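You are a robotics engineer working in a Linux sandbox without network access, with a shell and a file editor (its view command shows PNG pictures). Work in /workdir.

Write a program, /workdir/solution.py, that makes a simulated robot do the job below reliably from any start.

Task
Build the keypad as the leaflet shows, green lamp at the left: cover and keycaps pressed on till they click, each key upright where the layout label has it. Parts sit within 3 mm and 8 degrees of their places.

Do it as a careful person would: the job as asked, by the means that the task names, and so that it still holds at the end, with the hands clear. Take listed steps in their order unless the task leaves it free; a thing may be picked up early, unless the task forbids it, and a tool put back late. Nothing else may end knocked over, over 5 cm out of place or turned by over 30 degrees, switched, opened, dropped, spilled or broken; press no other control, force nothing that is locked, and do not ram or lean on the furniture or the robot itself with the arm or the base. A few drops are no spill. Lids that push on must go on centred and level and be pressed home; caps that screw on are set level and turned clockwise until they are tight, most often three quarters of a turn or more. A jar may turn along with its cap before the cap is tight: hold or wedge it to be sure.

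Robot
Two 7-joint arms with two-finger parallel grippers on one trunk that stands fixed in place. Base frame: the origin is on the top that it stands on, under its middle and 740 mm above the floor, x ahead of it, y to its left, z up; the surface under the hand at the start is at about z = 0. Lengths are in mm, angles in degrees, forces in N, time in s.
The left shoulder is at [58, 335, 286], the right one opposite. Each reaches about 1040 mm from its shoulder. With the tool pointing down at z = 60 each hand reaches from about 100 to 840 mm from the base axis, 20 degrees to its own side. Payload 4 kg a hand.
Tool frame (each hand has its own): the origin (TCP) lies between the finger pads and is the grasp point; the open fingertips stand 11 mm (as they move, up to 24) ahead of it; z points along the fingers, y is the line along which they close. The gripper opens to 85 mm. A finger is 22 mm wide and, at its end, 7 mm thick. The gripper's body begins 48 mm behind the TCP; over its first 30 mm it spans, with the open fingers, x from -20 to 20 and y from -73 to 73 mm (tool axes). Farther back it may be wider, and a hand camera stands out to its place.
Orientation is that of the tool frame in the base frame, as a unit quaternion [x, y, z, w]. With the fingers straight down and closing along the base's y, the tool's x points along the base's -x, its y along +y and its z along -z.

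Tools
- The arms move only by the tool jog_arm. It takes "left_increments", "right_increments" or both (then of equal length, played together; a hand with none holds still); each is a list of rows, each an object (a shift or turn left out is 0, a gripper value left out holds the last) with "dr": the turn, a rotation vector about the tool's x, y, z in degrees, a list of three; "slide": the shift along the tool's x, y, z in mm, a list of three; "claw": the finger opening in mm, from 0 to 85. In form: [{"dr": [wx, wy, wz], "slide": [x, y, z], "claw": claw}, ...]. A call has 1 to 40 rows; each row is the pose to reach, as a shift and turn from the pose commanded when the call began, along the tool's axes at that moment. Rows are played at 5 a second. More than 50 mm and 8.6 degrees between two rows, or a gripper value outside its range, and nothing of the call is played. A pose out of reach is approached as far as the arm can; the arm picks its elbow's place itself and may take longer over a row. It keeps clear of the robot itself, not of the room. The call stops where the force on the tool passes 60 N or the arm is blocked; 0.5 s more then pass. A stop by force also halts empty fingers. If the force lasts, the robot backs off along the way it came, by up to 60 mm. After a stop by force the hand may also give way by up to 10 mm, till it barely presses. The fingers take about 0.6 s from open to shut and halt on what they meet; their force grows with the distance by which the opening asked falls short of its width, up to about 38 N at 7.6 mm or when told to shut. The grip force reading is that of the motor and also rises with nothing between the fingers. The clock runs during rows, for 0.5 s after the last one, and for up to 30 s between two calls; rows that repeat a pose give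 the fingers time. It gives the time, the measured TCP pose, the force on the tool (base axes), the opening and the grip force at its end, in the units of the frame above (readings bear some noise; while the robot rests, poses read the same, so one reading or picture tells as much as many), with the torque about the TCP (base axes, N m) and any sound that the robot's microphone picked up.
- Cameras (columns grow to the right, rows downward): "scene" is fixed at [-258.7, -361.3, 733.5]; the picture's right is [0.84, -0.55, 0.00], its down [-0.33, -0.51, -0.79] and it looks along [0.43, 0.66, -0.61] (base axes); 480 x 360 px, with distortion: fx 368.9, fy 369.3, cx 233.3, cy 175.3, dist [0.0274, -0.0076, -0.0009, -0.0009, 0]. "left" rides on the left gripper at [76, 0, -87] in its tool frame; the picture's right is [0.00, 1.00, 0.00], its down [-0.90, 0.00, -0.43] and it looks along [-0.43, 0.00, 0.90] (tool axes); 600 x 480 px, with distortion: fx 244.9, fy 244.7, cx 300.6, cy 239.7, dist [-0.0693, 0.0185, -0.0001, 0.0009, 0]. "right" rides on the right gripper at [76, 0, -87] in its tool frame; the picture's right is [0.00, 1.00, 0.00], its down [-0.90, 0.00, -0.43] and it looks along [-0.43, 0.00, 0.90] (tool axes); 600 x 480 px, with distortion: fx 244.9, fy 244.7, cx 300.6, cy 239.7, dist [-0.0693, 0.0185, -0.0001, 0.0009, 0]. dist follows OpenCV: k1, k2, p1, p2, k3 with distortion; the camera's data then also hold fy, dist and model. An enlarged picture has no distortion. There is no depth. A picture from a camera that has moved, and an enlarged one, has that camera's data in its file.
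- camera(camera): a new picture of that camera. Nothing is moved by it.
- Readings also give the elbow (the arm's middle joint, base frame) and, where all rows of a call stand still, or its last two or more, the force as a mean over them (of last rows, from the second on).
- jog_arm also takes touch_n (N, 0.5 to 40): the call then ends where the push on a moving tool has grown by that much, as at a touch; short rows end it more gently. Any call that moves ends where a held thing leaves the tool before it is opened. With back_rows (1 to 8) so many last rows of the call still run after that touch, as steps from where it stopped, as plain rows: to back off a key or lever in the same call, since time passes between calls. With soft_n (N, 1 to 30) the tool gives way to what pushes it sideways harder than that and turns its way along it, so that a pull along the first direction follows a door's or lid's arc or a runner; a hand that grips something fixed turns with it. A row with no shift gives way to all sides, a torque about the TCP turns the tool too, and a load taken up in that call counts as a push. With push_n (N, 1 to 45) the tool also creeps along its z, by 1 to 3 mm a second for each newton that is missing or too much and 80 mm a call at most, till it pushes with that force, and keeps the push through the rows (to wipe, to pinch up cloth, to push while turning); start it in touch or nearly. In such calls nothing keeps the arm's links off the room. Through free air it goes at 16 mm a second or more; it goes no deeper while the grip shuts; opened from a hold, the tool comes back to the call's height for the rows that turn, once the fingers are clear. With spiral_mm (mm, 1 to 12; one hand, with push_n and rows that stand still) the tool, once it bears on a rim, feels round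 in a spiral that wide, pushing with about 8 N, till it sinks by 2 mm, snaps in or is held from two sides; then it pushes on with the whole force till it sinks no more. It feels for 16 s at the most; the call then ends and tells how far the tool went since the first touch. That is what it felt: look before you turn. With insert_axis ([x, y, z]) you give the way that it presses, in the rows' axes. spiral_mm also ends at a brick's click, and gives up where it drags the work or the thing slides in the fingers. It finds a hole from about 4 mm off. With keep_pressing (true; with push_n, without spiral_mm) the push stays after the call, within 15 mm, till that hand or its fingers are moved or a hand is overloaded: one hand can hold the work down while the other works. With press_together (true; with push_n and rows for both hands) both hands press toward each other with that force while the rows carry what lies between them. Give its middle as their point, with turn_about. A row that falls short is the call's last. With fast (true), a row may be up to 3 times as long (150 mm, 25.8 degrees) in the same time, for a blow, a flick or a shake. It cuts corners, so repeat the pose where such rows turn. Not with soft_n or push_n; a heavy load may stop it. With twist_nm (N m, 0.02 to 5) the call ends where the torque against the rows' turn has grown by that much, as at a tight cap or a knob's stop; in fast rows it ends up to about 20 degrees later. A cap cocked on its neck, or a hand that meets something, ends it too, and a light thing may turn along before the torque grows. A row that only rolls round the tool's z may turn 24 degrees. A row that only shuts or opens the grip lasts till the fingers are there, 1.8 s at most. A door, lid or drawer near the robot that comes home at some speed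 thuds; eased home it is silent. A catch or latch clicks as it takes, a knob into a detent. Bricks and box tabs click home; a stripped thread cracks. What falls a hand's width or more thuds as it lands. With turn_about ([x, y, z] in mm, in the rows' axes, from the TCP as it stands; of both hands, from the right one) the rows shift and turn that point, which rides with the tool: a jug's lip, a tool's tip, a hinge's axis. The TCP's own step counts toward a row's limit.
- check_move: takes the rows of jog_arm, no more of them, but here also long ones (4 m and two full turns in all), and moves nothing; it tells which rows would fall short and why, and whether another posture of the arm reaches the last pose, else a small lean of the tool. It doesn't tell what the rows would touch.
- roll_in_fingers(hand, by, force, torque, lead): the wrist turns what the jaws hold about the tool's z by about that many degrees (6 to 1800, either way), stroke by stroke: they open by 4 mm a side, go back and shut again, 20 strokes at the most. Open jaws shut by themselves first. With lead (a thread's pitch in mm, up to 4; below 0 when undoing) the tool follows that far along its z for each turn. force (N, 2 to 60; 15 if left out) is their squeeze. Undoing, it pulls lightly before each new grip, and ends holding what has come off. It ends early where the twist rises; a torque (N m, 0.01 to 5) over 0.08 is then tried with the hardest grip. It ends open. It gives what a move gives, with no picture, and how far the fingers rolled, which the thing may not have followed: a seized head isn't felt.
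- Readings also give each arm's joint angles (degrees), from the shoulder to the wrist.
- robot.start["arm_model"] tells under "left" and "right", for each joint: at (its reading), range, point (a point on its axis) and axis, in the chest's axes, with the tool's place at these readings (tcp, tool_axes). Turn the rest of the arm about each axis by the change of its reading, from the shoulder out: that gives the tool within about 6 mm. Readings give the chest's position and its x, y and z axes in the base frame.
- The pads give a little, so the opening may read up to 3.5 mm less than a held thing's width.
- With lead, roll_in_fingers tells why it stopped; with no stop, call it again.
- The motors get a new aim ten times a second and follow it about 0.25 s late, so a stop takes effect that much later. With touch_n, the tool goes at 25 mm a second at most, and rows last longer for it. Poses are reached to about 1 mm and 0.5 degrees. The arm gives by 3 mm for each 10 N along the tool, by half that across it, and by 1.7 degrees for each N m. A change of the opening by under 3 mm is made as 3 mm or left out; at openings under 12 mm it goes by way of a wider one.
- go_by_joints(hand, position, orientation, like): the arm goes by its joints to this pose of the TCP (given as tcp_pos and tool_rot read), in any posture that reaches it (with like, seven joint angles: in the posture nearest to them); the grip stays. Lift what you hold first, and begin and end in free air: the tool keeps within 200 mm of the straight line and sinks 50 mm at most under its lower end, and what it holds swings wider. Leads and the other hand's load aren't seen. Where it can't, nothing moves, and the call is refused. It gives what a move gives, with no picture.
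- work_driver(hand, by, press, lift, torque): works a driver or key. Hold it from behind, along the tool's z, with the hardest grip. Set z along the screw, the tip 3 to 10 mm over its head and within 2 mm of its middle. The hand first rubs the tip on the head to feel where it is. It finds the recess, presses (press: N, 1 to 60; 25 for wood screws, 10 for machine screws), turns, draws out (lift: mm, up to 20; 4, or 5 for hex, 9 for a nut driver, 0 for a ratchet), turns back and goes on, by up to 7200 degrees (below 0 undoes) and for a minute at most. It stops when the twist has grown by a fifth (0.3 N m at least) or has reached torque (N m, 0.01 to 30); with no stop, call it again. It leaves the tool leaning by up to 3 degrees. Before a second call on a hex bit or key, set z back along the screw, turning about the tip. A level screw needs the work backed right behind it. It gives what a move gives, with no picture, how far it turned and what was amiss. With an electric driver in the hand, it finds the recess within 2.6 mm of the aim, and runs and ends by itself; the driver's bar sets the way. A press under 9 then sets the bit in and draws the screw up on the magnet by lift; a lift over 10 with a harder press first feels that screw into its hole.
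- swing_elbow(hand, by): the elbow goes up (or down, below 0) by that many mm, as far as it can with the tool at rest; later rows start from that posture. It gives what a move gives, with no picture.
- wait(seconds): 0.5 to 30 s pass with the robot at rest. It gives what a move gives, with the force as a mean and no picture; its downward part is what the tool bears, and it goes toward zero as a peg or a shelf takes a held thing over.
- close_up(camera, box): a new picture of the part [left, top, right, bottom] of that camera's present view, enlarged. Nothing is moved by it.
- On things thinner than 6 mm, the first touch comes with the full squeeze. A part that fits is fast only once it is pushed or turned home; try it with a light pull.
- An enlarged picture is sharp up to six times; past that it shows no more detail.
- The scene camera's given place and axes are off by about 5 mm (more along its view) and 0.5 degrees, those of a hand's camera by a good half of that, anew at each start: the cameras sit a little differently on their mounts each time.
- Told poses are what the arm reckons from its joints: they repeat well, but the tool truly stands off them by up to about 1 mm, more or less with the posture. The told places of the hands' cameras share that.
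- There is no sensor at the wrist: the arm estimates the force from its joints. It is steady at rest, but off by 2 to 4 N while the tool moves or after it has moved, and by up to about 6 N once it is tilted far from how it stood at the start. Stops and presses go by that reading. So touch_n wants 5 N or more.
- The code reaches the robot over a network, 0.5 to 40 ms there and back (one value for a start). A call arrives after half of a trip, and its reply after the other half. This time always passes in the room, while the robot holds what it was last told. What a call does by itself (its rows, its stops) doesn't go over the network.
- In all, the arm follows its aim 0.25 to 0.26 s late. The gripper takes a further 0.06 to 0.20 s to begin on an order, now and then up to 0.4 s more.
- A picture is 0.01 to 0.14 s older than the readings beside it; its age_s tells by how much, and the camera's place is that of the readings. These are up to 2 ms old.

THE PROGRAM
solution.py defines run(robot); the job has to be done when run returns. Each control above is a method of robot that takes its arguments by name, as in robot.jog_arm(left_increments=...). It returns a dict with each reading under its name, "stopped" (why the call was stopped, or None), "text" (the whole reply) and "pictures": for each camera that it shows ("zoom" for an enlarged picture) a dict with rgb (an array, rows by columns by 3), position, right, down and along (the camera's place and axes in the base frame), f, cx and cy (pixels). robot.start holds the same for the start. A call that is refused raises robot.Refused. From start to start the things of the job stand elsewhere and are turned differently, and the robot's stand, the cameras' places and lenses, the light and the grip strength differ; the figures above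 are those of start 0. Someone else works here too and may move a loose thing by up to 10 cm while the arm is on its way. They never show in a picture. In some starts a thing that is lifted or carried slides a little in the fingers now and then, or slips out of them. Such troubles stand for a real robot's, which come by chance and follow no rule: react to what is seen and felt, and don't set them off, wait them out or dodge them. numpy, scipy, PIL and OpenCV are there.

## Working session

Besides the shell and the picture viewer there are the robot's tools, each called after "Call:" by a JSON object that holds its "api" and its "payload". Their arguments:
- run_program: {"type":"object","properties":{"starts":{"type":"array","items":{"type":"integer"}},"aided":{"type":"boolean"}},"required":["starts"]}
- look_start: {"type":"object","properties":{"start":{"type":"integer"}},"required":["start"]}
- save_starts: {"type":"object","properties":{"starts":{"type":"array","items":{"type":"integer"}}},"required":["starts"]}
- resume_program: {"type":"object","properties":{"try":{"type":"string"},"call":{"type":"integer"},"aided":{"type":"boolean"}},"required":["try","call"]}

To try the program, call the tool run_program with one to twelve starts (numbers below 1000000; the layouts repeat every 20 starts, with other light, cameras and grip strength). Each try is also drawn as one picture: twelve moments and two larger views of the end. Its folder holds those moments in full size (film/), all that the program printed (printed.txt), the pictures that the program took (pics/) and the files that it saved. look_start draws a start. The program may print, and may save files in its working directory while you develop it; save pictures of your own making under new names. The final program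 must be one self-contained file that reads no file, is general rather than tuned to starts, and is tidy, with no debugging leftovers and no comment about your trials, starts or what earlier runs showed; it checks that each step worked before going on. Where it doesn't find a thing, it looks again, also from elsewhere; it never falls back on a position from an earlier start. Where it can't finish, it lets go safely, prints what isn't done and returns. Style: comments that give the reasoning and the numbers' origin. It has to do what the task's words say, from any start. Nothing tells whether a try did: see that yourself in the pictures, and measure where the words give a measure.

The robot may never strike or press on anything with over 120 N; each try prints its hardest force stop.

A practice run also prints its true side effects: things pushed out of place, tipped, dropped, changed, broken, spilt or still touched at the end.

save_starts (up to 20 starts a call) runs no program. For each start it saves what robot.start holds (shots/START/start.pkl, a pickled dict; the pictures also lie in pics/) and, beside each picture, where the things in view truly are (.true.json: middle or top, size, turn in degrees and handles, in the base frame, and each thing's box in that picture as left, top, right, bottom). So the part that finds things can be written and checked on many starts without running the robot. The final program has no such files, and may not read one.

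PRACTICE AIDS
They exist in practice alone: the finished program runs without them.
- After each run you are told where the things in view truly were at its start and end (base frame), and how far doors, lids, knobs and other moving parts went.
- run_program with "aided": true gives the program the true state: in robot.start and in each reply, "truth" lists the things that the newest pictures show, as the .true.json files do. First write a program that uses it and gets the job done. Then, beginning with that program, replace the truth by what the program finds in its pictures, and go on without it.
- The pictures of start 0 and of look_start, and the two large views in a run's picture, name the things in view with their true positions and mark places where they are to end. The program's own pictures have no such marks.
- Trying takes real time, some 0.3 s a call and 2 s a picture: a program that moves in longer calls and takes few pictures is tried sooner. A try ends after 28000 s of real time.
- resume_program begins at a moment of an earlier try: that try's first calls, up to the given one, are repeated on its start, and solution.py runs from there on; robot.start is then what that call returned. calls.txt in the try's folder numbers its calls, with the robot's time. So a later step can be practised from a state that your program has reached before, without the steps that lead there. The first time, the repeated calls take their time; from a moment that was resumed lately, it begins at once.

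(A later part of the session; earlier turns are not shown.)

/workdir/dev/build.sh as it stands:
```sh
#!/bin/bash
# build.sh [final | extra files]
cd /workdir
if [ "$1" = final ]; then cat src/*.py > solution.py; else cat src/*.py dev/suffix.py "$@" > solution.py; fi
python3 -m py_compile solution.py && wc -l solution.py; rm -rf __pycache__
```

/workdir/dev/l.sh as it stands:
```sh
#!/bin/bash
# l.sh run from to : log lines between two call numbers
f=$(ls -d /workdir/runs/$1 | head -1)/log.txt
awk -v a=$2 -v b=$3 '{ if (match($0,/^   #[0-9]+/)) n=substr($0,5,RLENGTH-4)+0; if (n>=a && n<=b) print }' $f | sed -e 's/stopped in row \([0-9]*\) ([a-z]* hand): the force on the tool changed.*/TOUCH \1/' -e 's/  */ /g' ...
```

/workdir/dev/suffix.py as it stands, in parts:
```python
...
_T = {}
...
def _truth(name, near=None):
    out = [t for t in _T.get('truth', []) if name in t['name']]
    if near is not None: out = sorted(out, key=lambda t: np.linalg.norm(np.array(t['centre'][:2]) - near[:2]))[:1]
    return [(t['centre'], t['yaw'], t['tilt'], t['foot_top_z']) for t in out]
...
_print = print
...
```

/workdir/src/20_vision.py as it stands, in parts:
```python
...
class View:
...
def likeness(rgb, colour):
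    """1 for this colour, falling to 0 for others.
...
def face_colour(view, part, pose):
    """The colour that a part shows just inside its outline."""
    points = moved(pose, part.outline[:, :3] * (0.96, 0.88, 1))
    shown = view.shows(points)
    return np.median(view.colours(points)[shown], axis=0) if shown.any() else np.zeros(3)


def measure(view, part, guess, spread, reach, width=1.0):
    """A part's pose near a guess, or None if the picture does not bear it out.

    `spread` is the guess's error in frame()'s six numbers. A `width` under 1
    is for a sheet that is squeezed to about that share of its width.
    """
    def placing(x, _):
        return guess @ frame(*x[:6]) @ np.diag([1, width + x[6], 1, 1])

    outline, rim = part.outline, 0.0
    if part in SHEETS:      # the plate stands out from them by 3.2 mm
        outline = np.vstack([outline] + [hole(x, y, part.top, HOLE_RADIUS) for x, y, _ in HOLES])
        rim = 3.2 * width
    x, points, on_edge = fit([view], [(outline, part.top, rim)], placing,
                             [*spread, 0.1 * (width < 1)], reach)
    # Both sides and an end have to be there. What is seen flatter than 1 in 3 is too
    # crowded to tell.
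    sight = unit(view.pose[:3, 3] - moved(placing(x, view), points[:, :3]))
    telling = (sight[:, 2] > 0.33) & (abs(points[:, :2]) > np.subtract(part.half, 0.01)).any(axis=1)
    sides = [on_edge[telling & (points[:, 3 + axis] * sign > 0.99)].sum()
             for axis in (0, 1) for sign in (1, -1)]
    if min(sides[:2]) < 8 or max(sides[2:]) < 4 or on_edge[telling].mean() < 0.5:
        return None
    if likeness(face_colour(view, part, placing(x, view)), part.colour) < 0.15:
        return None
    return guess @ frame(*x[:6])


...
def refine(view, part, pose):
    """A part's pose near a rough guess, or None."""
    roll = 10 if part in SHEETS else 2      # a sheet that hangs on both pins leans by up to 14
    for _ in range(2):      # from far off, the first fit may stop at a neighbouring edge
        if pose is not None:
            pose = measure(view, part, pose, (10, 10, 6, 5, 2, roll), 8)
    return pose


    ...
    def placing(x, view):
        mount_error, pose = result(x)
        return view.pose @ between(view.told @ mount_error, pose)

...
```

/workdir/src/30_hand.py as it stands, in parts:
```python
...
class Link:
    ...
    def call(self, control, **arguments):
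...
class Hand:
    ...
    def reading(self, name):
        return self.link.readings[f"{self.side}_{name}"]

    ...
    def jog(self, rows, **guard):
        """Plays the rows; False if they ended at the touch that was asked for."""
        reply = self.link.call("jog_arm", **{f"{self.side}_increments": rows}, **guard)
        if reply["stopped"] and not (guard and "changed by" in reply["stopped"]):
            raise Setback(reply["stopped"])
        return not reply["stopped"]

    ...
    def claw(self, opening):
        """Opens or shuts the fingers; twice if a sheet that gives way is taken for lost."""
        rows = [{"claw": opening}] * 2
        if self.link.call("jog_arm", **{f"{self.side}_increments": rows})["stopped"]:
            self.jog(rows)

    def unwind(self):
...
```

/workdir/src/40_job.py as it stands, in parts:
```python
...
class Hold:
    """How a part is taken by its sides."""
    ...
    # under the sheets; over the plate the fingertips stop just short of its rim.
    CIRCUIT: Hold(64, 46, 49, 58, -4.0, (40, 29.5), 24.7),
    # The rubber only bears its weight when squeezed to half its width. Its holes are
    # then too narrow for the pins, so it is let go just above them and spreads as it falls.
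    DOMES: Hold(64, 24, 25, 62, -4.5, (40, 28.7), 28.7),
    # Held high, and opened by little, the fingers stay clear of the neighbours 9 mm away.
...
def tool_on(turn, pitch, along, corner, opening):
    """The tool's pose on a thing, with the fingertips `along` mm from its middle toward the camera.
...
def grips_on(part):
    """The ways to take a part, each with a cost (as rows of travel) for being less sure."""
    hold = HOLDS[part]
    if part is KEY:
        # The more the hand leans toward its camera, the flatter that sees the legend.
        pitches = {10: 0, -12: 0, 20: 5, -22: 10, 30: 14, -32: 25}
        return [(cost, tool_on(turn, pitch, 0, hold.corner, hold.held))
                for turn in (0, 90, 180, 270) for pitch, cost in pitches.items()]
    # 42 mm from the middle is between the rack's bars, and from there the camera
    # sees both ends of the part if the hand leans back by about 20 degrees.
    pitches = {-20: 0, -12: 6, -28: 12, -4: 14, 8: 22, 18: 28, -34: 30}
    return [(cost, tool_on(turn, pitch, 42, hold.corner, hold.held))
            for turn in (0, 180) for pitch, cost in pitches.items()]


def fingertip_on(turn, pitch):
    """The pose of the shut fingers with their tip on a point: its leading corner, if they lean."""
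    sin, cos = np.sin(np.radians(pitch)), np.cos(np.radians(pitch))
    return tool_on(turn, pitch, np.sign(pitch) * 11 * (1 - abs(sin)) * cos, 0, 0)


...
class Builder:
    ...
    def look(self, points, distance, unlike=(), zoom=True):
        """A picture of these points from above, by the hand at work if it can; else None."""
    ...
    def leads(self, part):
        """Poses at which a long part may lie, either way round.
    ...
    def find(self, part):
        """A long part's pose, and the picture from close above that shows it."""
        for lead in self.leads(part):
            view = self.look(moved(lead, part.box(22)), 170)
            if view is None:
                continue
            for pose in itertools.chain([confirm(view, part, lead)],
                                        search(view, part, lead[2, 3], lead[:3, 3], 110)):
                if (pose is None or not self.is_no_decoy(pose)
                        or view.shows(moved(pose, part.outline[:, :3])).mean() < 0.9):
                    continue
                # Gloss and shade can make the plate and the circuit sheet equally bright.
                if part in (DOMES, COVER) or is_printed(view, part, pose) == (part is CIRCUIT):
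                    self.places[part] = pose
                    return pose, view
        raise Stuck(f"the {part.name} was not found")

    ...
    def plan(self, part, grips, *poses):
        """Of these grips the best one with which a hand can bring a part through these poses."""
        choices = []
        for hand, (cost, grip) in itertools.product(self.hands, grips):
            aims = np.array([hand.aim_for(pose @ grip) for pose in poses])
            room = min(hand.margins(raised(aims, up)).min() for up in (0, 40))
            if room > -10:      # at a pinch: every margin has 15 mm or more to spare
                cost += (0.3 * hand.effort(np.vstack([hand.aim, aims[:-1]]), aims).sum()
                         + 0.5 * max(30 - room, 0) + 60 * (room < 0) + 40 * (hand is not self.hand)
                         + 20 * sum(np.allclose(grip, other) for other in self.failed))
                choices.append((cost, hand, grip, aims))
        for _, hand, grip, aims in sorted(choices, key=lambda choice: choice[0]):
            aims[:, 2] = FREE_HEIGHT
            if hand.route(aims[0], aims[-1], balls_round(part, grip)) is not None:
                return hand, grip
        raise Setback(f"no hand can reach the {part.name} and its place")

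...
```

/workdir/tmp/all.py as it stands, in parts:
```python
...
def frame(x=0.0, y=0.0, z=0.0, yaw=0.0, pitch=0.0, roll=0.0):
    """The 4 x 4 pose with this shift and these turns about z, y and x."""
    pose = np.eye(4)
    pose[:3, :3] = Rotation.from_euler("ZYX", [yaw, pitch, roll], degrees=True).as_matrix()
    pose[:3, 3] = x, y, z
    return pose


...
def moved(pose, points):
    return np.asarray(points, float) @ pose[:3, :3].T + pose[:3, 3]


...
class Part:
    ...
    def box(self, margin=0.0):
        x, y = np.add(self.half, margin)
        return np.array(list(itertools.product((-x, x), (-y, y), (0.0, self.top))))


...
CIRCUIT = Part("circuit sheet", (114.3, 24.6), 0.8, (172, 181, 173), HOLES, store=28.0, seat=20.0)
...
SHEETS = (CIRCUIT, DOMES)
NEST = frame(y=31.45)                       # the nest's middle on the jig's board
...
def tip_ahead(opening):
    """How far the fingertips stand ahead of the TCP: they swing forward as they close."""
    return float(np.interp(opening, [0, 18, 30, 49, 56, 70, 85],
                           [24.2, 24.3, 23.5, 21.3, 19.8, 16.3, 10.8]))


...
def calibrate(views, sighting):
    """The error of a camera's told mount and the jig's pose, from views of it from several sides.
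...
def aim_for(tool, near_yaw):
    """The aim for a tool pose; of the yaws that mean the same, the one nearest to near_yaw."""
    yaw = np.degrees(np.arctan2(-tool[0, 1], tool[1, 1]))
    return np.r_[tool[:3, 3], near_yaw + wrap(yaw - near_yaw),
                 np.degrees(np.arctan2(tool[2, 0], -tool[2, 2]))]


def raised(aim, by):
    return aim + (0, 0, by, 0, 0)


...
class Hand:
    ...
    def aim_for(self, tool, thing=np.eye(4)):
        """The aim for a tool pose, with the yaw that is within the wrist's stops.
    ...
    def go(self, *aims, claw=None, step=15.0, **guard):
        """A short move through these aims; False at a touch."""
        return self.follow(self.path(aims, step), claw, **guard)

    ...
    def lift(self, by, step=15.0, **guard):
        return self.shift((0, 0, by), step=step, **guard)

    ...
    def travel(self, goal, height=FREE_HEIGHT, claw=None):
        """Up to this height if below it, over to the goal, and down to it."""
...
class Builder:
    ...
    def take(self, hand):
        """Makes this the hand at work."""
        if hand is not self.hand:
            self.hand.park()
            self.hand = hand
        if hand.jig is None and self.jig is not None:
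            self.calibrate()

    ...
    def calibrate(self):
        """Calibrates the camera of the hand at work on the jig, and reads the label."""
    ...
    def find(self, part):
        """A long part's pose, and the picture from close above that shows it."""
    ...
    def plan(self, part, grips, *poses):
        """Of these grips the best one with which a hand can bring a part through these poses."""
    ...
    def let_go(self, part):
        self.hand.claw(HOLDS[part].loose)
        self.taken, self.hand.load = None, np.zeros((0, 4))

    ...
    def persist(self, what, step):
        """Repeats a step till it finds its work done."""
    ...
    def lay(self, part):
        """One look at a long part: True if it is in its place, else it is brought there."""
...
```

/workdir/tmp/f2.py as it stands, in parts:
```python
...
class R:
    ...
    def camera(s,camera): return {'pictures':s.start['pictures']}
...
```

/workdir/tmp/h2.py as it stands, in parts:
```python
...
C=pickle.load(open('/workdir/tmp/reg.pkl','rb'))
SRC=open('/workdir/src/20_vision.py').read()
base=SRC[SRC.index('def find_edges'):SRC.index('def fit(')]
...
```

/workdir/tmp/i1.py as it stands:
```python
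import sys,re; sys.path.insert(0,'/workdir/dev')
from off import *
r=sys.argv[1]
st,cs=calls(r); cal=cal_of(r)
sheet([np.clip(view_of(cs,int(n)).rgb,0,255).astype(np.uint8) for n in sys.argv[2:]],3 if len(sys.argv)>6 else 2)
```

```bash
cd /workdir && cp -r src tmp/src_068b && python3 - <<'E'
def sub(f,a,b):
    s=open(f).read(); assert s.count(a)==1,(f,a,s.count(a)); open(f,'w').write(s.replace(a,b))
V,H,J='src/20_vision.py','src/30_hand.py','src/40_job.py'
sub(V,'''    if likeness(face_colour(view, part, placing(x, view)), part.colour) < 0.15:
        return None
''','')
sub(V,'''    """A part's pose near a rough guess, or None."""
    roll = 10 if part in SHEETS else 2      # a sheet that hangs on both pins leans by up to 14
    for _ in range(2):      # from far off, the first fit may stop at a neighbouring edge
        if pose is not None:
            pose = measure(view, part, pose, (10, 10, 6, 5, 2, roll), 8)
    return pose
''','''    """A part's pose near a rough guess, or None if nothing of its size and colour is there."""
    roll = 10 if part in SHEETS else 2      # a sheet that hangs on both pins leans by up to 14
    for _ in range(2):      # from far off, the first fit may stop at a neighbouring edge
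        pose = measure(view, part, pose, (10, 10, 6, 5, 2, roll), 8)
        if pose is None or likeness(face_colour(view, part, pose), part.colour) < 0.15:
            return None
    return pose
''')
sub(H,'''        """Opens or shuts the fingers; twice if a sheet that gives way is taken for lost."""
        rows = [{"claw": opening}] * 2
        if self.link.call("jog_arm", **{f"{self.side}_increments": rows})["stopped"]:
            self.jog(rows)
''','''        """Opens or shuts the fingers, till they are there or bear on something.

        They may start late, and the call may take a sheet that gives way for lost.
        """
        for _ in range(3):
            reply = self.link.call("jog_arm", **{f"{self.side}_increments": [{"claw": opening}] * 2})
            if not reply["stopped"] and (abs(self.reading("width") - opening) < 2.5
                                         or self.reading("grasp_force") > 10):
                return
''')
sub(J,'CIRCUIT: Hold(64, 46,','CIRCUIT: Hold(58, 46,')
sub(J,'DOMES: Hold(64, 24,','DOMES: Hold(58, 24,')
sub(J,'''    # sees both ends of the part if the hand leans back by about 20 degrees.
    pitches = {-20: 0, -12: 6, -28: 12, -4: 14, 8: 22, 18: 28, -34: 30}
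    return [(cost, tool_on(turn, pitch, 42, hold.corner, hold.held))
            for turn in (0, 180) for pitch, cost in pitches.items()]
''','''    # sees both ends of the part if the hand leans back by about 20 degrees. However a
    # sheet is shifted, one of the three places misses the bars, which are 83 mm apart.
    pitches = {-20: 0, -12: 6, -28: 12, -4: 14, 8: 22, 18: 28, -34: 30}
    places = {42: 0, 14: 25, 70: 35}
    return [(pitches[pitch] + places[along], tool_on(turn, pitch, along, hold.corner, hold.held))
            for turn in (0, 180) for pitch in pitches for along in places]
''')
sub(J,'''                         + 20 * sum(np.allclose(grip, other) for other in self.failed))
''','''                         + 20 * sum(kinship(grip, other) for other in self.failed))
''')
sub(J,'''def fingertip_on(turn, pitch):''','''def kinship(grip, other):
    """1 if two grips put the fingers in the same place, 2 if they are the same, else 0."""
    apart = np.linalg.norm(moved(grip - other, (0, 0, tip_ahead(49))))
    return int(apart < 10) + np.allclose(grip, other)


def fingertip_on(turn, pitch):''')
sub(J,'''        for lead in self.leads(part):
            view = self.look(moved(lead, part.box(22)), 170)
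            if view is None:
                continue
''','''        looks = []      # a second look at the same spot is from another side, because of gloss
        for lead in self.leads(part):
            unlike = [aim for spot, aim in looks if np.linalg.norm(spot - lead[:3, 3]) < 30]
            view = self.look(moved(lead, part.box(22)), 170, unlike)
            if view is None:
                continue
            looks.append((lead[:3, 3], self.hand.aim))
''')
E
cat dev/p3.py; echo -----; cat dev/p4.py; grep -n "" runs/068_start41/calls.txt | sed -n 1,3p; grep -n '^==' -A1 runs/068_start41/log.txt | cut -c1-100 | head -20
```

```text
def probe(robot):
    side = 'right' if robot.start['left_tcp_pos'][1] > 715 and robot.start['left_tcp_pos'][2] > 280 else 'left'
    robot.camera(camera=side)
    c = _truth('back plate')[0][0]; nest = (c[0], c[1] + 6.3)
    b = Builder(robot)
    b.hand = b.hands[side == 'right']
    b.jig = frame(*nest, 0, -90) @ np.linalg.inv(NEST)
    for h in b.hands: h.leaflet = nest[0] + 155
    b.calibrate()
    _offset = b.offset
    def offset(part):
        pose, off = _offset(part); _print('#%d' % _T['n'], part.name[:4], off.round(1).tolist(), _truth(part.name.split()[0])[0][2:]); return pose, off
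    b.offset = offset
    table = {388: ((4, 0, 0), (0, 4, 0)), 337: ((0, -4, 0), (0, 0, 1.5)), -212: ((0, 0, -1.5), (-3, -3, 0)), -12: ((0, 4, 0), (2, -4, -1)), 238: ((-3, 3, 1), (5, 6, 0)), 287: ((-3, 0, 0), (3, 0, 0)), 88: ((0, 3, 1.2), (0, -3, 0))}
    offs = table[min(table, key=lambda y: abs(y - nest[1]))]
    for part, o in zip(SHEETS, offs):
        _print('offset', o)
        b.keypad = NEST @ frame(o[0], o[1], 0, o[2])
        b.persist('x', lambda: b.carry(part, b.find(part)[0]) or True)
        b.keypad = NEST
        b.persist(part.name, lambda: b.lay(part))
-----

ME=(-0.43,2.01,-5.18,0.33,-0.03,0.05); JP=(325.4,387.51,0,-90.05)
def probe(robot):
    b = Builder(robot); hand = b.hand
    hand.mount_error = frame(*ME)
    b.jig = hand.jig = frame(*JP) @ np.linalg.inv(NEST); hand.leaflet = 480
    hand.picture()
    def st(tag): _print(_T['n'], tag, hand.aim[:3], hand.reading('force'), _truth('dome'))
    def coax(sheet, off):
        _print('off', off)
        lying = b.keypad @ frame(*off[:2], sheet.seat + off[2], *off[3:])
        x = 0 if abs(off[3]) < 0.5 else 3 * KEY_PITCH * np.sign(off[1] * off[3])
        top = lying @ frame(x, 0, sheet.top)
        top = frame(*top[:3, 3])
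        way = (moved(b.keypad, (x, 0, 0)) - top[:3, 3]) * (1, 1, 0)
        aim = b.fingertip_over(top, (0, 180) if abs(way[1]) > abs(way[0]) else (90, 270), [0])
        way = hand.jig[:3, :3] @ (way + 2.5 * unit(way))
        hand.settle(raised(aim, 6))
        hand.lift(-5.5, step=1); st('down')
        hand.shift(way, step=0.5); st('slid')
        hand.lift(20, step=5); st('up')
    b.coax = coax
    b.places[DOMES] = b.hand.jig @ NEST @ frame(z=DOMES.seat)
    b.persist('dome', lambda: b.lay(DOMES)); st('end')
1:1 0.1 s camera
2:2 0.1 s camera
3:3 4.1 s jog_arm
12:== calibrating on the jig
13-   #10 t=19.9 l 7 [ 298.    241.4   153.1  -180.23  -16.21] F [0.7, -0.1, 0.4] w 85.2 0.0 j [9, 1
--
42:== laying the back plate
43-  measure back plate 8 [138.34 577.45   3.66  32.65   0.12   0.7 ] ('vs guess', array([ 0.22, -2.
--
79:== laying the circuit sheet
80-  measure circuit sheet 8 [433.96 530.7   32.9   88.91   0.03   0.08] ('vs guess', array([-3.63, 
--
114:== laying the dome sheet
115-  measure dome sheet 8 [352.3  536.61  30.27  90.9   -0.56   0.24] ('vs guess', array([-0.71,  0
--
148:== laying and pressing the cover
149-  measure cover 8 [422.93 271.11   1.12  87.12  -0.09  -0.12] ('vs guess', array([ 0.83, -1.03, 
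--
189:== checking the cover
190-   #125 t=190.3 l 5 [ 281.1   237.    108.1  -179.66   -2.86] F [1.1, 0.3, -1.1] w 85.2 0.0 j [3
--
195:== key 1 of the far row
196-   #127 t=193.9 l 13 [ 228.4   -63.1   300.9  -179.99   10.21] F [0.0, -0.4, -0.4] w 85.2 0.1 j 
```

```bash
cd /workdir && for r in 41 44 48 42; do echo $r $(grep -B6 '^== laying the circuit' runs/068_start$r/log.txt | grep '^   #' | tail -1 | cut -c1-60); done
cat > dev/p5.py <<'E'
def probe(robot):
    global grips_on
    side = 'right' if robot.start['left_tcp_pos'][1] > 715 and robot.start['left_tcp_pos'][2] > 280 else 'left'
    robot.camera(camera=side)
    c = _truth('back plate')[0][0]; nest = (c[0], c[1] + 6.3)
    b = Builder(robot)
    b.hand = b.hands[side == 'right']
    b.jig = frame(*nest, 0, -90) @ np.linalg.inv(NEST)
    for h in b.hands: h.leaflet = nest[0] + 155
    b.calibrate()
    _offset = b.offset
    def offset(part):
        pose, off = _offset(part); _print('#%d' % _T['n'], part.name[:4], off.round(1).tolist()); return pose, off
    b.offset = offset
    _seize = b.seize
    def seize(part, grip, pose):
        _print('#%d' % _T['n'], 'seize', part.name[:4], moved(grip, (0, 0, 21)).round(), aim_for(grip, 0)[3:].round()); return _seize(part, grip, pose)
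    b.seize = seize
    if MODE == 'shift':
        pose, _ = b.find(CIRCUIT)
        hand, grip = b.plan(CIRCUIT, grips_on(CIRCUIT), pose, pose); b.take(hand)
        hand.travel(raised(hand.aim_for(pose @ grip), 24), claw=58)
        grip = b.seize(CIRCUIT, grip, pose)
        to = pose @ frame(SHIFT * np.sign(-grip[0, 3]), 0, 7)
        hand.go(hand.aim_for(to @ grip)); b.let_go(CIRCUIT); hand.lift(30)
        b.places[CIRCUIT] = to @ frame(z=-7)
    else:
        _g = grips_on
        grips_on = lambda part: [(c, g) for c, g in _g(part) if abs(abs(moved(g, (0, 0, 21))[0]) - MODE) < 10]
    for part in SHEETS:
        b.persist(part.name, lambda: b.lay(part))
    if MODE != 'shift': b.persist('cover', b.close_cover)
E
echo "MODE='shift'; SHIFT=38" > dev/mode.py; dev/build.sh dev/p5.py dev/mode.py
```

```text
41 #56 close_up [46, 0, 547, 400]
44 #59 close_up [61, 0, 538, 381]
48 #60 close_up [43, 0, 556, 410]
42 #62 close_up [65, 0, 539, 379]
1713 solution.py
```

Call:
{"api": "resume_program", "payload": {"try": "068_start41", "call": 55, "aided": true}}

```text
start 41: the program ran to its end; ended at 207 s after 81 calls; force stops 0; side effects: none; picture: runs/069_start41/film.png
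truly, at the start (base frame, mm): keypad back plate middle [131.0, 572.0, 7.0], turned -147.0 degrees; keypad circuit sheet middle [432.0, 530.0, 28.0], turned -91.0 degrees; rubber dome sheet middle [350.0, 534.0, 31.0], turned -89.0 degrees; keypad cover middle [422.0, 268.0, 8.0], turned -93.0 degrees; keycap middle [300.0, -139.0, 12.0], turned -85.0 degrees; keycap middle [253.0, -145.0, 12.0], turned -80.0 degrees; keycap middle [350.0, -133.0, 12.0], turned -82.0 degrees; keycap middle [241.0, -42.0, 12.0], turned -88.0 degrees; keycap middle [398.0, -130.0, 12.0], turned -82.0 degrees; keycap middle [339.0, -36.0, 12.0], turned -79.0 degrees; keycap middle [344.0, -86.0, 12.0], turned -81.0 degrees; keycap middle [246.0, -92.0, 12.0], turned -85.0 degrees; keycap middle [285.0, 12.0, 12.0], turned -80.0 degrees; keycap middle [384.0, 21.0, 12.0], turned -82.0 degrees; keycap middle [297.0, -89.0, 12.0], turned -88.0 degrees; keycap middle [237.0, 6.0, 12.0], turned -84.0 degrees
truly, at the end (base frame, mm): keypad back plate middle [325.0, 232.0, 19.0], turned -90.0 degrees; keypad circuit sheet middle [325.0, 238.0, 20.0], turned -90.0 degrees; rubber dome sheet middle [326.0, 237.0, 24.0], turned -90.0 degrees; keypad cover middle [422.0, 268.0, 8.0], turned -93.0 degrees; keycap middle [300.0, -139.0, 12.0], turned -85.0 degrees; keycap middle [253.0, -145.0, 12.0], turned -80.0 degrees; keycap middle [350.0, -133.0, 12.0], turned -82.0 degrees; keycap middle [241.0, -42.0, 12.0], turned -88.0 degrees; keycap middle [398.0, -130.0, 12.0], turned -82.0 degrees; keycap middle [339.0, -36.0, 12.0], turned -79.0 degrees; keycap middle [344.0, -86.0, 12.0], turned -81.0 degrees; keycap middle [246.0, -92.0, 12.0], turned -85.0 degrees; keycap middle [285.0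, 12.0, 12.0], turned -80.0 degrees; keycap middle [384.0, 21.0, 12.0], turned -82.0 degrees; keycap middle [297.0, -89.0, 12.0], turned -88.0 degrees; keycap middle [237.0, 6.0, 12.0], turned -84.0 degrees
#30 seize circ [39. -0.  0.] [-180.  -20.]
#39 circ [-330.7, 107.2, 9.3, -0.8, -0.1, -0.9]
#42 seize circ [39. -0.  0.] [-180.  -20.]
#59 circ [-0.6, 0.0, -0.0, -0.1, -0.0, 0.0]
#61 dome [-296.7, 25.0, 7.2, 1.0, 0.0, -0.2]
#64 seize dome [39. -0.  2.] [-180.  -20.]
#81 dome [0.3, 0.7, -0.1, -0.0, 0.1, 1.3]
calls 81 real s 103
```

```bash
cd /workdir && dev/l.sh '069*' 39 52 200; python3 tmp/i1.py 069 30 42
```

```text
 #39 close_up [75, 0, 520, 356]
 measure circuit sheet 8 [432.55 568.09 29.27 -90.78 -0.09 -0.98] ('vs guess', array([ 0.26, -0.17, 1.07, 0.23, -0.09, -0.82])) [([433.0, 569.0, 28.0], -91.0, 0, [28.0, 29.0])]
 measure circuit sheet 8 [432.55 568.12 29.29 -90.78 -0.11 -0.92] ('vs guess', array([-0.03, -0. , 0.02, -0. , -0.02, 0.06])) [([433.0, 569.0, 28.0], -91.0, 0, [28.0, 29.0])]
 sight_jig [-0. 0. 0. -0.]
 #40 t=152.8 l 8 [ 401.6 544.7 94.7 -225.47 -4.75] F [0.5, 1.0, 0.0] w 58.0 0.1 j [-25, 30, 6, 111, 2, 40, 74] 
 #41 t=155.0 l 8 [ 432.2 522.3 73.3 -270.73 -19.79] F [-0.2, 1.5, 0.8] w 58.0 0.1 j [-5, 33, 11, 118, 30, 27, 79] 
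 #42 close_up [102, 56, 487, 364]
 measure circuit sheet 5 [432.6 568.47 28.15 -90.8 0.14 -0.66] ('vs guess', array([-0.35, 0.06, -1.13, -0.02, 0.25, 0.26])) [([433.0, 569.0, 28.0], -91.0, 0, [28.0, 29.0])]
 #43 t=157.8 l 11 [ 432.1 522.9 47.9 -270.7 -20.2] F [0.0, 1.2, 0.5] w 58.0 0.0 j [-4, 37, 14, 120, 32, 22, 75] 
 #44 t=159.1 l 2 [ 432. 522.7 49. -270.67 -20.2 ] F [-1.9, -0.8, 5.0] w 49.1 18.3 j [-4, 36, 13, 119, 32, 23, 76] 
 #45 t=160.7 l 5 [ 432.5 523.3 60.1 -270.7 -20.2] F [-0.3, 0.8, -2.2] w 49.1 18.4 j [-4, 35, 12, 119, 31, 24, 76] 
 #46 t=163.4 l 11 [ 324.3 191.3 61.3 -270.25 -19.79] F [-0.3, 0.9, 0.5] w 49.1 17.8 j [45, 33, 4, 123, 20, 40, 31] 
 #47 close_up [43, 1, 530, 391]
 measure circuit sheet 8 [325.66 237.72 39.85 -91.6 -0.13 0.24] ('vs guess', array([-0.8 , 1.14, -0.28, -1.35, 0.08, 0.19])) [([326.0, 238.0, 40.0], -92.0, 0, [39.0, 41.0])]
 sight_jig [-0.2 -0.02 -0.15 -0.04]
 #48 t=164.5 l 2 [ 325.4 192.1 50.1 -268.33 -19.97] F [-0.8, 0.8, 0.1] w 49.1 18.5 j [45, 35, 4, 122, 20, 38, 30] 
 #49 close_up [49, 0, 549, 399]
 measure circuit sheet 8 [325.03 238.12 28.97 -89.85 -0.04 -0.08] ('vs guess', array([ 0.48, -0.11, 0.19, -0.17, -0.08, -0.15])) [([325.0, 239.0, 29.0], -90.0, 0, [29.0, 30.0])]
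 sight_jig [ 0.4 -0.4 -0.19 0.01]
 #50 t=165.5 l 2 [ 324.9 190.5 50.3 -268.43 -20.03] F [0.5, 1.2, -1.0] w 49.1 18.3 j [45, 35, 4, 122, 19, 38, 30] 
 #51 t=166.4 l 2 [ 324.9 190.5 50.4 -269. -19.96] F [1.0, 1.0, -0.3] w 49.1 17.8 j [45, 35, 4, 122, 20, 38, 30] 
 #52 t=167.4 l 2 [ 324.9 192. 50.4 -268.41 -19.95] F [-0.4, -0.1, -1.6] w 49.1 18.3 j [45, 35, 4, 122, 20, 38, 30] Traceback (most recent call last):
  File "/workdir/tmp/i1.py", line 5, in <module>
    sheet([np.clip(view_of(cs,int(n)).rgb,0,255).astype(np.uint8) for n in sys.argv[2:]],3 if len(sys.argv)>6 else 2)
                   ~~~~~~~^^^^^^^^^^^
  File "/workdir/dev/off.py", line 44, in view_of
    name,kw,r=cs[n-1]; h=kw['camera']
                         ~~^^^^^^^^^^
KeyError: 'camera'
```

View /workdir/tmp/v.png

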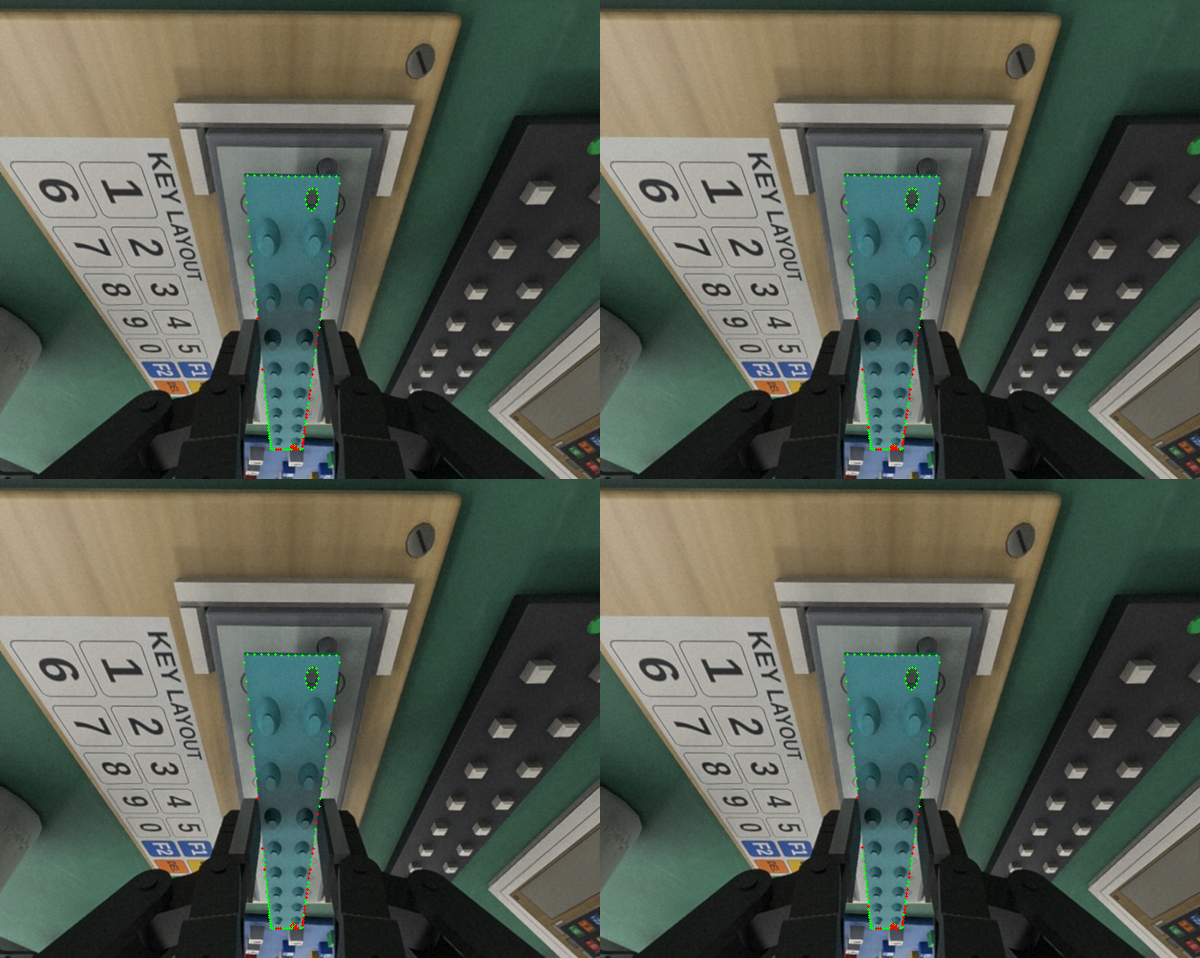

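```bash
cd /workdir && echo "MODE=14" > dev/mode.py; dev/build.sh dev/p5.py dev/mode.py
```

```text
1713 solution.py
```

Call:
{"api": "resume_program", "payload": {"try": "068_start44", "call": 58, "aided": true}}

```text
start 44: the program ran to its end; ended at 402 s after 210 calls; force stops 0; side effects: none; picture: runs/070_start44/film.png
truly, at the start (base frame, mm): keypad back plate middle [138.0, 585.0, 7.0], turned 153.0 degrees; keypad circuit sheet middle [442.0, 585.0, 28.0], turned -93.0 degrees; rubber dome sheet middle [350.0, 584.0, 31.0], turned -89.0 degrees; keypad cover middle [439.0, 361.0, 8.0], turned -83.0 degrees; keycap middle [200.0, -113.0, 12.0], turned -98.0 degrees; keycap middle [153.0, -108.0, 12.0], turned -93.0 degrees; keycap middle [250.0, -119.0, 12.0], turned -95.0 degrees; keycap middle [165.0, -5.0, 12.0], turned -101.0 degrees; keycap middle [298.0, -127.0, 12.0], turned -95.0 degrees; keycap middle [262.0, -21.0, 12.0], turned -92.0 degrees; keycap middle [255.0, -71.0, 12.0], turned -95.0 degrees; keycap middle [158.0, -54.0, 12.0], turned -98.0 degrees; keycap middle [220.0, 37.0, 12.0], turned -93.0 degrees; keycap middle [318.0, 24.0, 12.0], turned -95.0 degrees; keycap middle [209.0, -63.0, 12.0], turned -101.0 degrees; keycap middle [172.0, 43.0, 12.0], turned -97.0 degrees
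truly, at the end (base frame, mm): keypad back plate middle [326.0, 281.0, 19.0], turned -90.0 degrees; keypad circuit sheet middle [325.0, 287.0, 20.0], turned -90.0 degrees; rubber dome sheet middle [326.0, 287.0, 24.0], turned -90.0 degrees; keypad cover middle [326.0, 287.0, 28.0], turned -90.0 degrees; keycap middle [200.0, -113.0, 12.0], turned -98.0 degrees; keycap middle [153.0, -108.0, 12.0], turned -93.0 degrees; keycap middle [250.0, -119.0, 12.0], turned -95.0 degrees; keycap middle [165.0, -5.0, 12.0], turned -101.0 degrees; keycap middle [298.0, -127.0, 12.0], turned -95.0 degrees; keycap middle [262.0, -21.0, 12.0], turned -92.0 degrees; keycap middle [255.0, -71.0, 12.0], turned -95.0 degrees; keycap middle [158.0, -54.0, 12.0], turned -98.0 degrees; keycap middle [220.0, 37.0, 12.0], turned -93.0 degrees; keycap middle [318.0, 24.0, 12.0], turned -95.0 degrees; keycap middle [209.0, -63.0, 12.0], turned -101.0 degrees; keycap middle [172.0, 43.0, 12.0], turned -97.0 degrees
#34 circ [-297.2, 117.3, 8.5, -2.5, -0.1, 0.0]
#37 seize circ [11. -0.  0.] [-180.  -20.]
#54 circ [-0.0, -0.2, 0.1, 0.2, -0.0, 0.3]
#56 dome [-297.0, 25.1, 7.4, 1.0, -0.1, -0.1]
#60 seize dome [11. -0.  2.] [-180.  -20.]
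#76 dome [-0.1, 0.1, 5.5, 0.3, -0.0, 12.4]
#88 dome [0.2, 1.5, 4.7, 0.2, -0.1, 10.7]
#98 dome [0.4, 1.5, 4.7, 0.2, 0.0, 10.8]
#110 dome [0.2, 1.5, 4.8, 0.2, -0.1, 10.7]
#123 dome [0.1, 1.4, 4.7, 0.2, -0.2, 10.7]
#135 dome [0.2, 1.6, 4.3, 0.2, -0.1, 9.5]
#147 dome [0.0, 1.6, 4.1, 0.2, -0.2, 8.9]
#156 dome [0.1, 1.6, 4.1, 0.2, -0.2, 9.1]
#168 dome [1.0, 1.1, 0.2, -0.1, 0.5, 0.8]
#170 cove [-73.4, 113.1, -20.2, 7.1, 0.0, 0.1]
#173 seize cove [-10.   0.   5.] [  0. -20.]
#180 cover: the cover is not seen in the fingers; trying again
#186 cove [-74.6, 114.3, -20.3, 7.7, 0.0, -0.2]
#189 seize cove [10. -0.  5.] [-180.  -20.]
#206 cove [1.2, -0.3, 0.7, -0.2, 1.0, -0.1]
calls 210 real s 290
```

```bash
cd /workdir && echo "MODE=70" > dev/mode.py; dev/build.sh dev/p5.py dev/mode.py
```

```text
1713 solution.py
```

Call:
{"api": "resume_program", "payload": {"try": "068_start48", "call": 59, "aided": true}}

```text
start 48: the program ran to its end; ended at 416 s after 202 calls; force stops 0; side effects: none; picture: runs/071_start48/film.png
truly, at the start (base frame, mm): keypad back plate middle [11.0, 683.0, 7.0], turned 68.0 degrees; keypad circuit sheet middle [382.0, 830.0, 28.0], turned -91.0 degrees; rubber dome sheet middle [300.0, 834.0, 31.0], turned -89.0 degrees; keypad cover middle [386.0, 538.0, 8.0], turned -86.0 degrees; keycap middle [238.0, 144.0, 12.0], turned -99.0 degrees; keycap middle [191.0, 150.0, 12.0], turned -93.0 degrees; keycap middle [289.0, 138.0, 12.0], turned -96.0 degrees; keycap middle [204.0, 253.0, 12.0], turned -101.0 degrees; keycap middle [336.0, 130.0, 12.0], turned -96.0 degrees; keycap middle [302.0, 236.0, 12.0], turned -93.0 degrees; keycap middle [294.0, 186.0, 12.0], turned -95.0 degrees; keycap middle [197.0, 203.0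, 12.0], turned -99.0 degrees; keycap middle [260.0, 295.0, 12.0], turned -94.0 degrees; keycap middle [358.0, 280.0, 12.0], turned -95.0 degrees; keycap middle [248.0, 194.0, 12.0], turned -102.0 degrees; keycap middle [212.0, 301.0, 12.0], turned -98.0 degrees
truly, at the end (base frame, mm): keypad back plate middle [276.0, 532.0, 19.0], turned -90.0 degrees; keypad circuit sheet middle [275.0, 538.0, 20.0], turned -90.0 degrees; rubber dome sheet middle [297.0, 793.0, 42.0], turned -88.0 degrees; keypad cover middle [386.0, 538.0, 8.0], turned -86.0 degrees; keycap middle [238.0, 144.0, 12.0], turned -99.0 degrees; keycap middle [191.0, 150.0, 12.0], turned -93.0 degrees; keycap middle [289.0, 138.0, 12.0], turned -96.0 degrees; keycap middle [204.0, 253.0, 12.0], turned -101.0 degrees; keycap middle [336.0, 130.0, 12.0], turned -96.0 degrees; keycap middle [302.0, 236.0, 12.0], turned -93.0 degrees; keycap middle [294.0, 186.0, 12.0], turned -95.0 degrees; keycap middle [197.0, 203.0, 12.0], turned -99.0 degrees; keycap middle [260.0, 295.0, 12.0], turned -94.0 degrees; keycap middle [358.0, 280.0, 12.0], turned -95.0 degrees; keycap middle [248.0, 194.0, 12.0], turned -102.0 degrees; keycap middle [212.0, 301.0, 12.0], turned -98.0 degrees
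#35 circ [-292.6, 107.1, 8.1, -1.0, -0.1, 0.1]
#39 seize circ [-69.   0.  -3.] [ 0. -4.]
#42 circuit sheet: the circuit sheet is not in the fingers; trying again
#50 circ [-292.2, 107.7, 8.3, -1.1, 0.1, -0.2]
#55 seize circ [71. -0. -2.] [-180.    8.]
#71 circ [-0.2, -0.0, 0.1, 0.1, 0.1, 0.3]
#73 dome [-297.3, 25.1, 8.0, 1.0, 0.1, -0.1]
#78 seize dome [-68.   0.   1.] [  0. -12.]
#82 dome sheet: stopped in row 5 (left hand): the held thing left the tool; the commanded pose is now the measured one; trying again
#202 Traceback (most recent call last):
  File "solution.py", line 1673, in run
    (globals().get('probe') or _run)(rec)
    ~~~~~~~~~~~~~~~~~~~~~~~~~~~~~~~~^^^^^
  File "solution.py", line 1711, in probe
    b.persist(part.name, lambda: b.lay(part))
    ~~~~~~~~~^^^^^^^^^^^^^^^^^^^^^^^^^^^^^^^^
  File "solution.py", line 1664, in _ps
    log('==', what); _persist(self, what, step)
                     ~~~~~~~~^^^^^^^^^^^^^^^^^^
  File "solution.py", line 1254, in persist
    if step():
       ~~~~^^
  File "solution.py", line 1711, in <lambda>
    b.persist(part.name, lambda: b.lay(part))
                                 ~~~~~^^^^^^
  File "solution.py", line 1314, in lay
    pose, off = self.offset(part)
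                ~~~~~~~~~~~^^^^^^
  File "solution.py", line 1693, in offset
    pose, off = _offset(part); _print('#%d' % _T['n'], part.name[:4], off.round(1).tolist()); return pose, off
                ~~~~~~~^^^^^^
  File "solution.py", line 1308, in offset
    pose, view = self.find(part)
                 ~~~~~~~~~^^^^^^
  File "solution.py", line 1182, in find
    raise Stuck(f"the {part.name} was not found")
<run_path>.Stuck: the dome sheet was not found

calls 202 real s 271
```

```bash
cd /workdir && dev/l.sh '071*' 77 92 230; grep -n 'close_up\| camera' runs/071*/log.txt | sed -n 12,26p | cut -c1-40 | tr '\n' ' '; python3 tmp/i1.py 071 78 $(grep 'close_up\| camera' runs/071*/log.txt | awk '{n=substr($1,2)+0; if (n>82) print n}' | head -3)
```

```text
 #77 t=210.3 l swing_elbow [299.9 907.4 74.1 -89.24 -12.01] F [-1.3, -1.6, -0.4] w 58.4 0.1 j [-65, 65, 16, 41, -18, 86, -14] left hand out of reach, approached as far as the arm can: row 1
 #78 close_up [134, 138, 462, 401]
 measure dome sheet 5 [300.84 834.46 28.04 -89.09 -0.2 -0.08] ('vs guess', array([ 0.25, -0.15, -0.79, -0.04, -0.32, 0.03])) [([300.0, 834.0, 31.0], -89.0, 0, [28.0, 34.0])]
 #79 t=213.1 l 11 [299.7 907.2 48.8 -89.34 -12.02] F [-1.0, 0.2, -0.4] w 58.4 0.7 j [-65, 67, 16, 42, -19, 84, -14] 
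 #80 t=214.4 l 2 [298.5 909.1 52.7 -89.12 -11.77] F [-4.6, -1.0, 6.4] w 26.4 4.7 j [-65, 67, 16, 42, -18, 84, -14] 
 #81 t=215.9 l 5 [300.1 907. 60.6 -89.2 -12.1] F [0.1, 0.5, 0.3] w 26.4 4.6 j [-65, 66, 16, 41, -18, 86, -14] 
 #82 t=217.3 l 10 [288.4 768.4 90.5 -89.1 -11.69] F [-0.8, 1.0, 0.7] w 21.6 0.0 j [-57, 46, 16, 82, -17, 66, -13] stopped in row 5 (left hand): the held thing left the tool; the commanded pose is now the measured one
!! dome sheet: stopped in row 5 (left hand): the held thing left the tool; the commanded pose is now the measured one; trying again
 #83 t=218.6 l 2 [288.5 768.4 90.4 -89.18 -11.86] F [-0.7, 0.4, -0.6] w 61.6 0.1 j [-57, 46, 16, 82, -17, 66, -13] 
 #84 t=219.6 l 2 [288.6 768.4 91.5 -89.18 -11.7 ] F [-1.6, 1.2, -0.2] w 62.1 0.1 j [-57, 46, 16, 82, -17, 66, -13] 
 #85 t=221.7 l 8 [325.6 802. 96. -44.41 -1.07] F [-2.3, 0.3, 0.3] w 85.1 0.1 j [-45, 46, 30, 84, -26, 58, -55] 
 #86 t=222.7 l swing_elbow [325.3 801.9 96.3 -44.52 -1.13] F [-1.9, 0.4, 1.0] w 85.1 0.0 j [-48, 45, 23, 83, -20, 57, -59] left hand out of reach, approached as far as the arm can: row 1
 #87 t=224.8 l 8 [362.7 834.1 100.7 -0.01 10.44] F [0.4, 1.2, 0.1] w 85.1 0.0 j [-38, 56, 39, 64, -24, 73, -108] 
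 #88 t=226.6 l swing_elbow [362.9 834.2 100.3 -0.01 10.33] F [-0.4, 0.4, 1.1] w 85.1 0.2 j [-51, 53, 8, 63, 3, 70, -125] left hand out of reach, approached as far as the arm can: row 1
 #89 close_up [73, 0, 529, 364]
 #90 t=228.8 l 8 [364.9 834.4 301.2 -0.11 9.87] F [-1.0, -0.9, 0.8] w 85.1 0.0 j [-52, 46, 10, 38, 1, 101, -121] 
 #91 camera 
 measure dome sheet 8 [296.48 800.02 19.83 92.78 -0.5 0.08] ('vs guess', array([-1.52, 0.57, -6.17, 2.78, -0.5 , 0.08])) [([297.0, 793.0, 42.0], -88.0, 15, [9.0, 76.0])]
 measure dome sheet 8 [296.44 799.94 19.34 92.78 -0.56 -0.05] ('vs guess', array([-0.08, 0.04, -0.49, -0. , -0.06, -0.12])) [([297.0, 793.0, 42.0], -88.0, 15, [9.0, 76.0])]
 #92 t=231.3 l 8 [358.5 800.4 91.5 -0.01 9.87] F [0.6, -1.8, 0.5] w 85.1 0.1 j [-50, 49, 7, 72, 3, 64, -127] 
43:   #35 close_up [74, 0, 530, 365] 50:   #39 close_up [118, 144, 481, 434] 63:   #50 close_up [73, 0, 529, 364] 71:   #55 close_up [92, 148, 505, 480] 77:   #60 close_up [64, 107, 529, 480] 81:   #62 close_up [67, 106, 533, 480] 92:   #71 close_up [60, 0, 543, 386] 100:   #73 close_up [70, 0, 528, 366] 108:   #78 close_up [134, 138, 462, 401] 121:   #89 close_up [73, 0, 529, 364] 123:   #91 camera  127:   #93 close_up [72, 0, 528, 364] 134:   #98 close_up [71, 0, 527, 364] 138:   #100 close_up [32, 0, 542, 408] 140:   #102 camera  
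```

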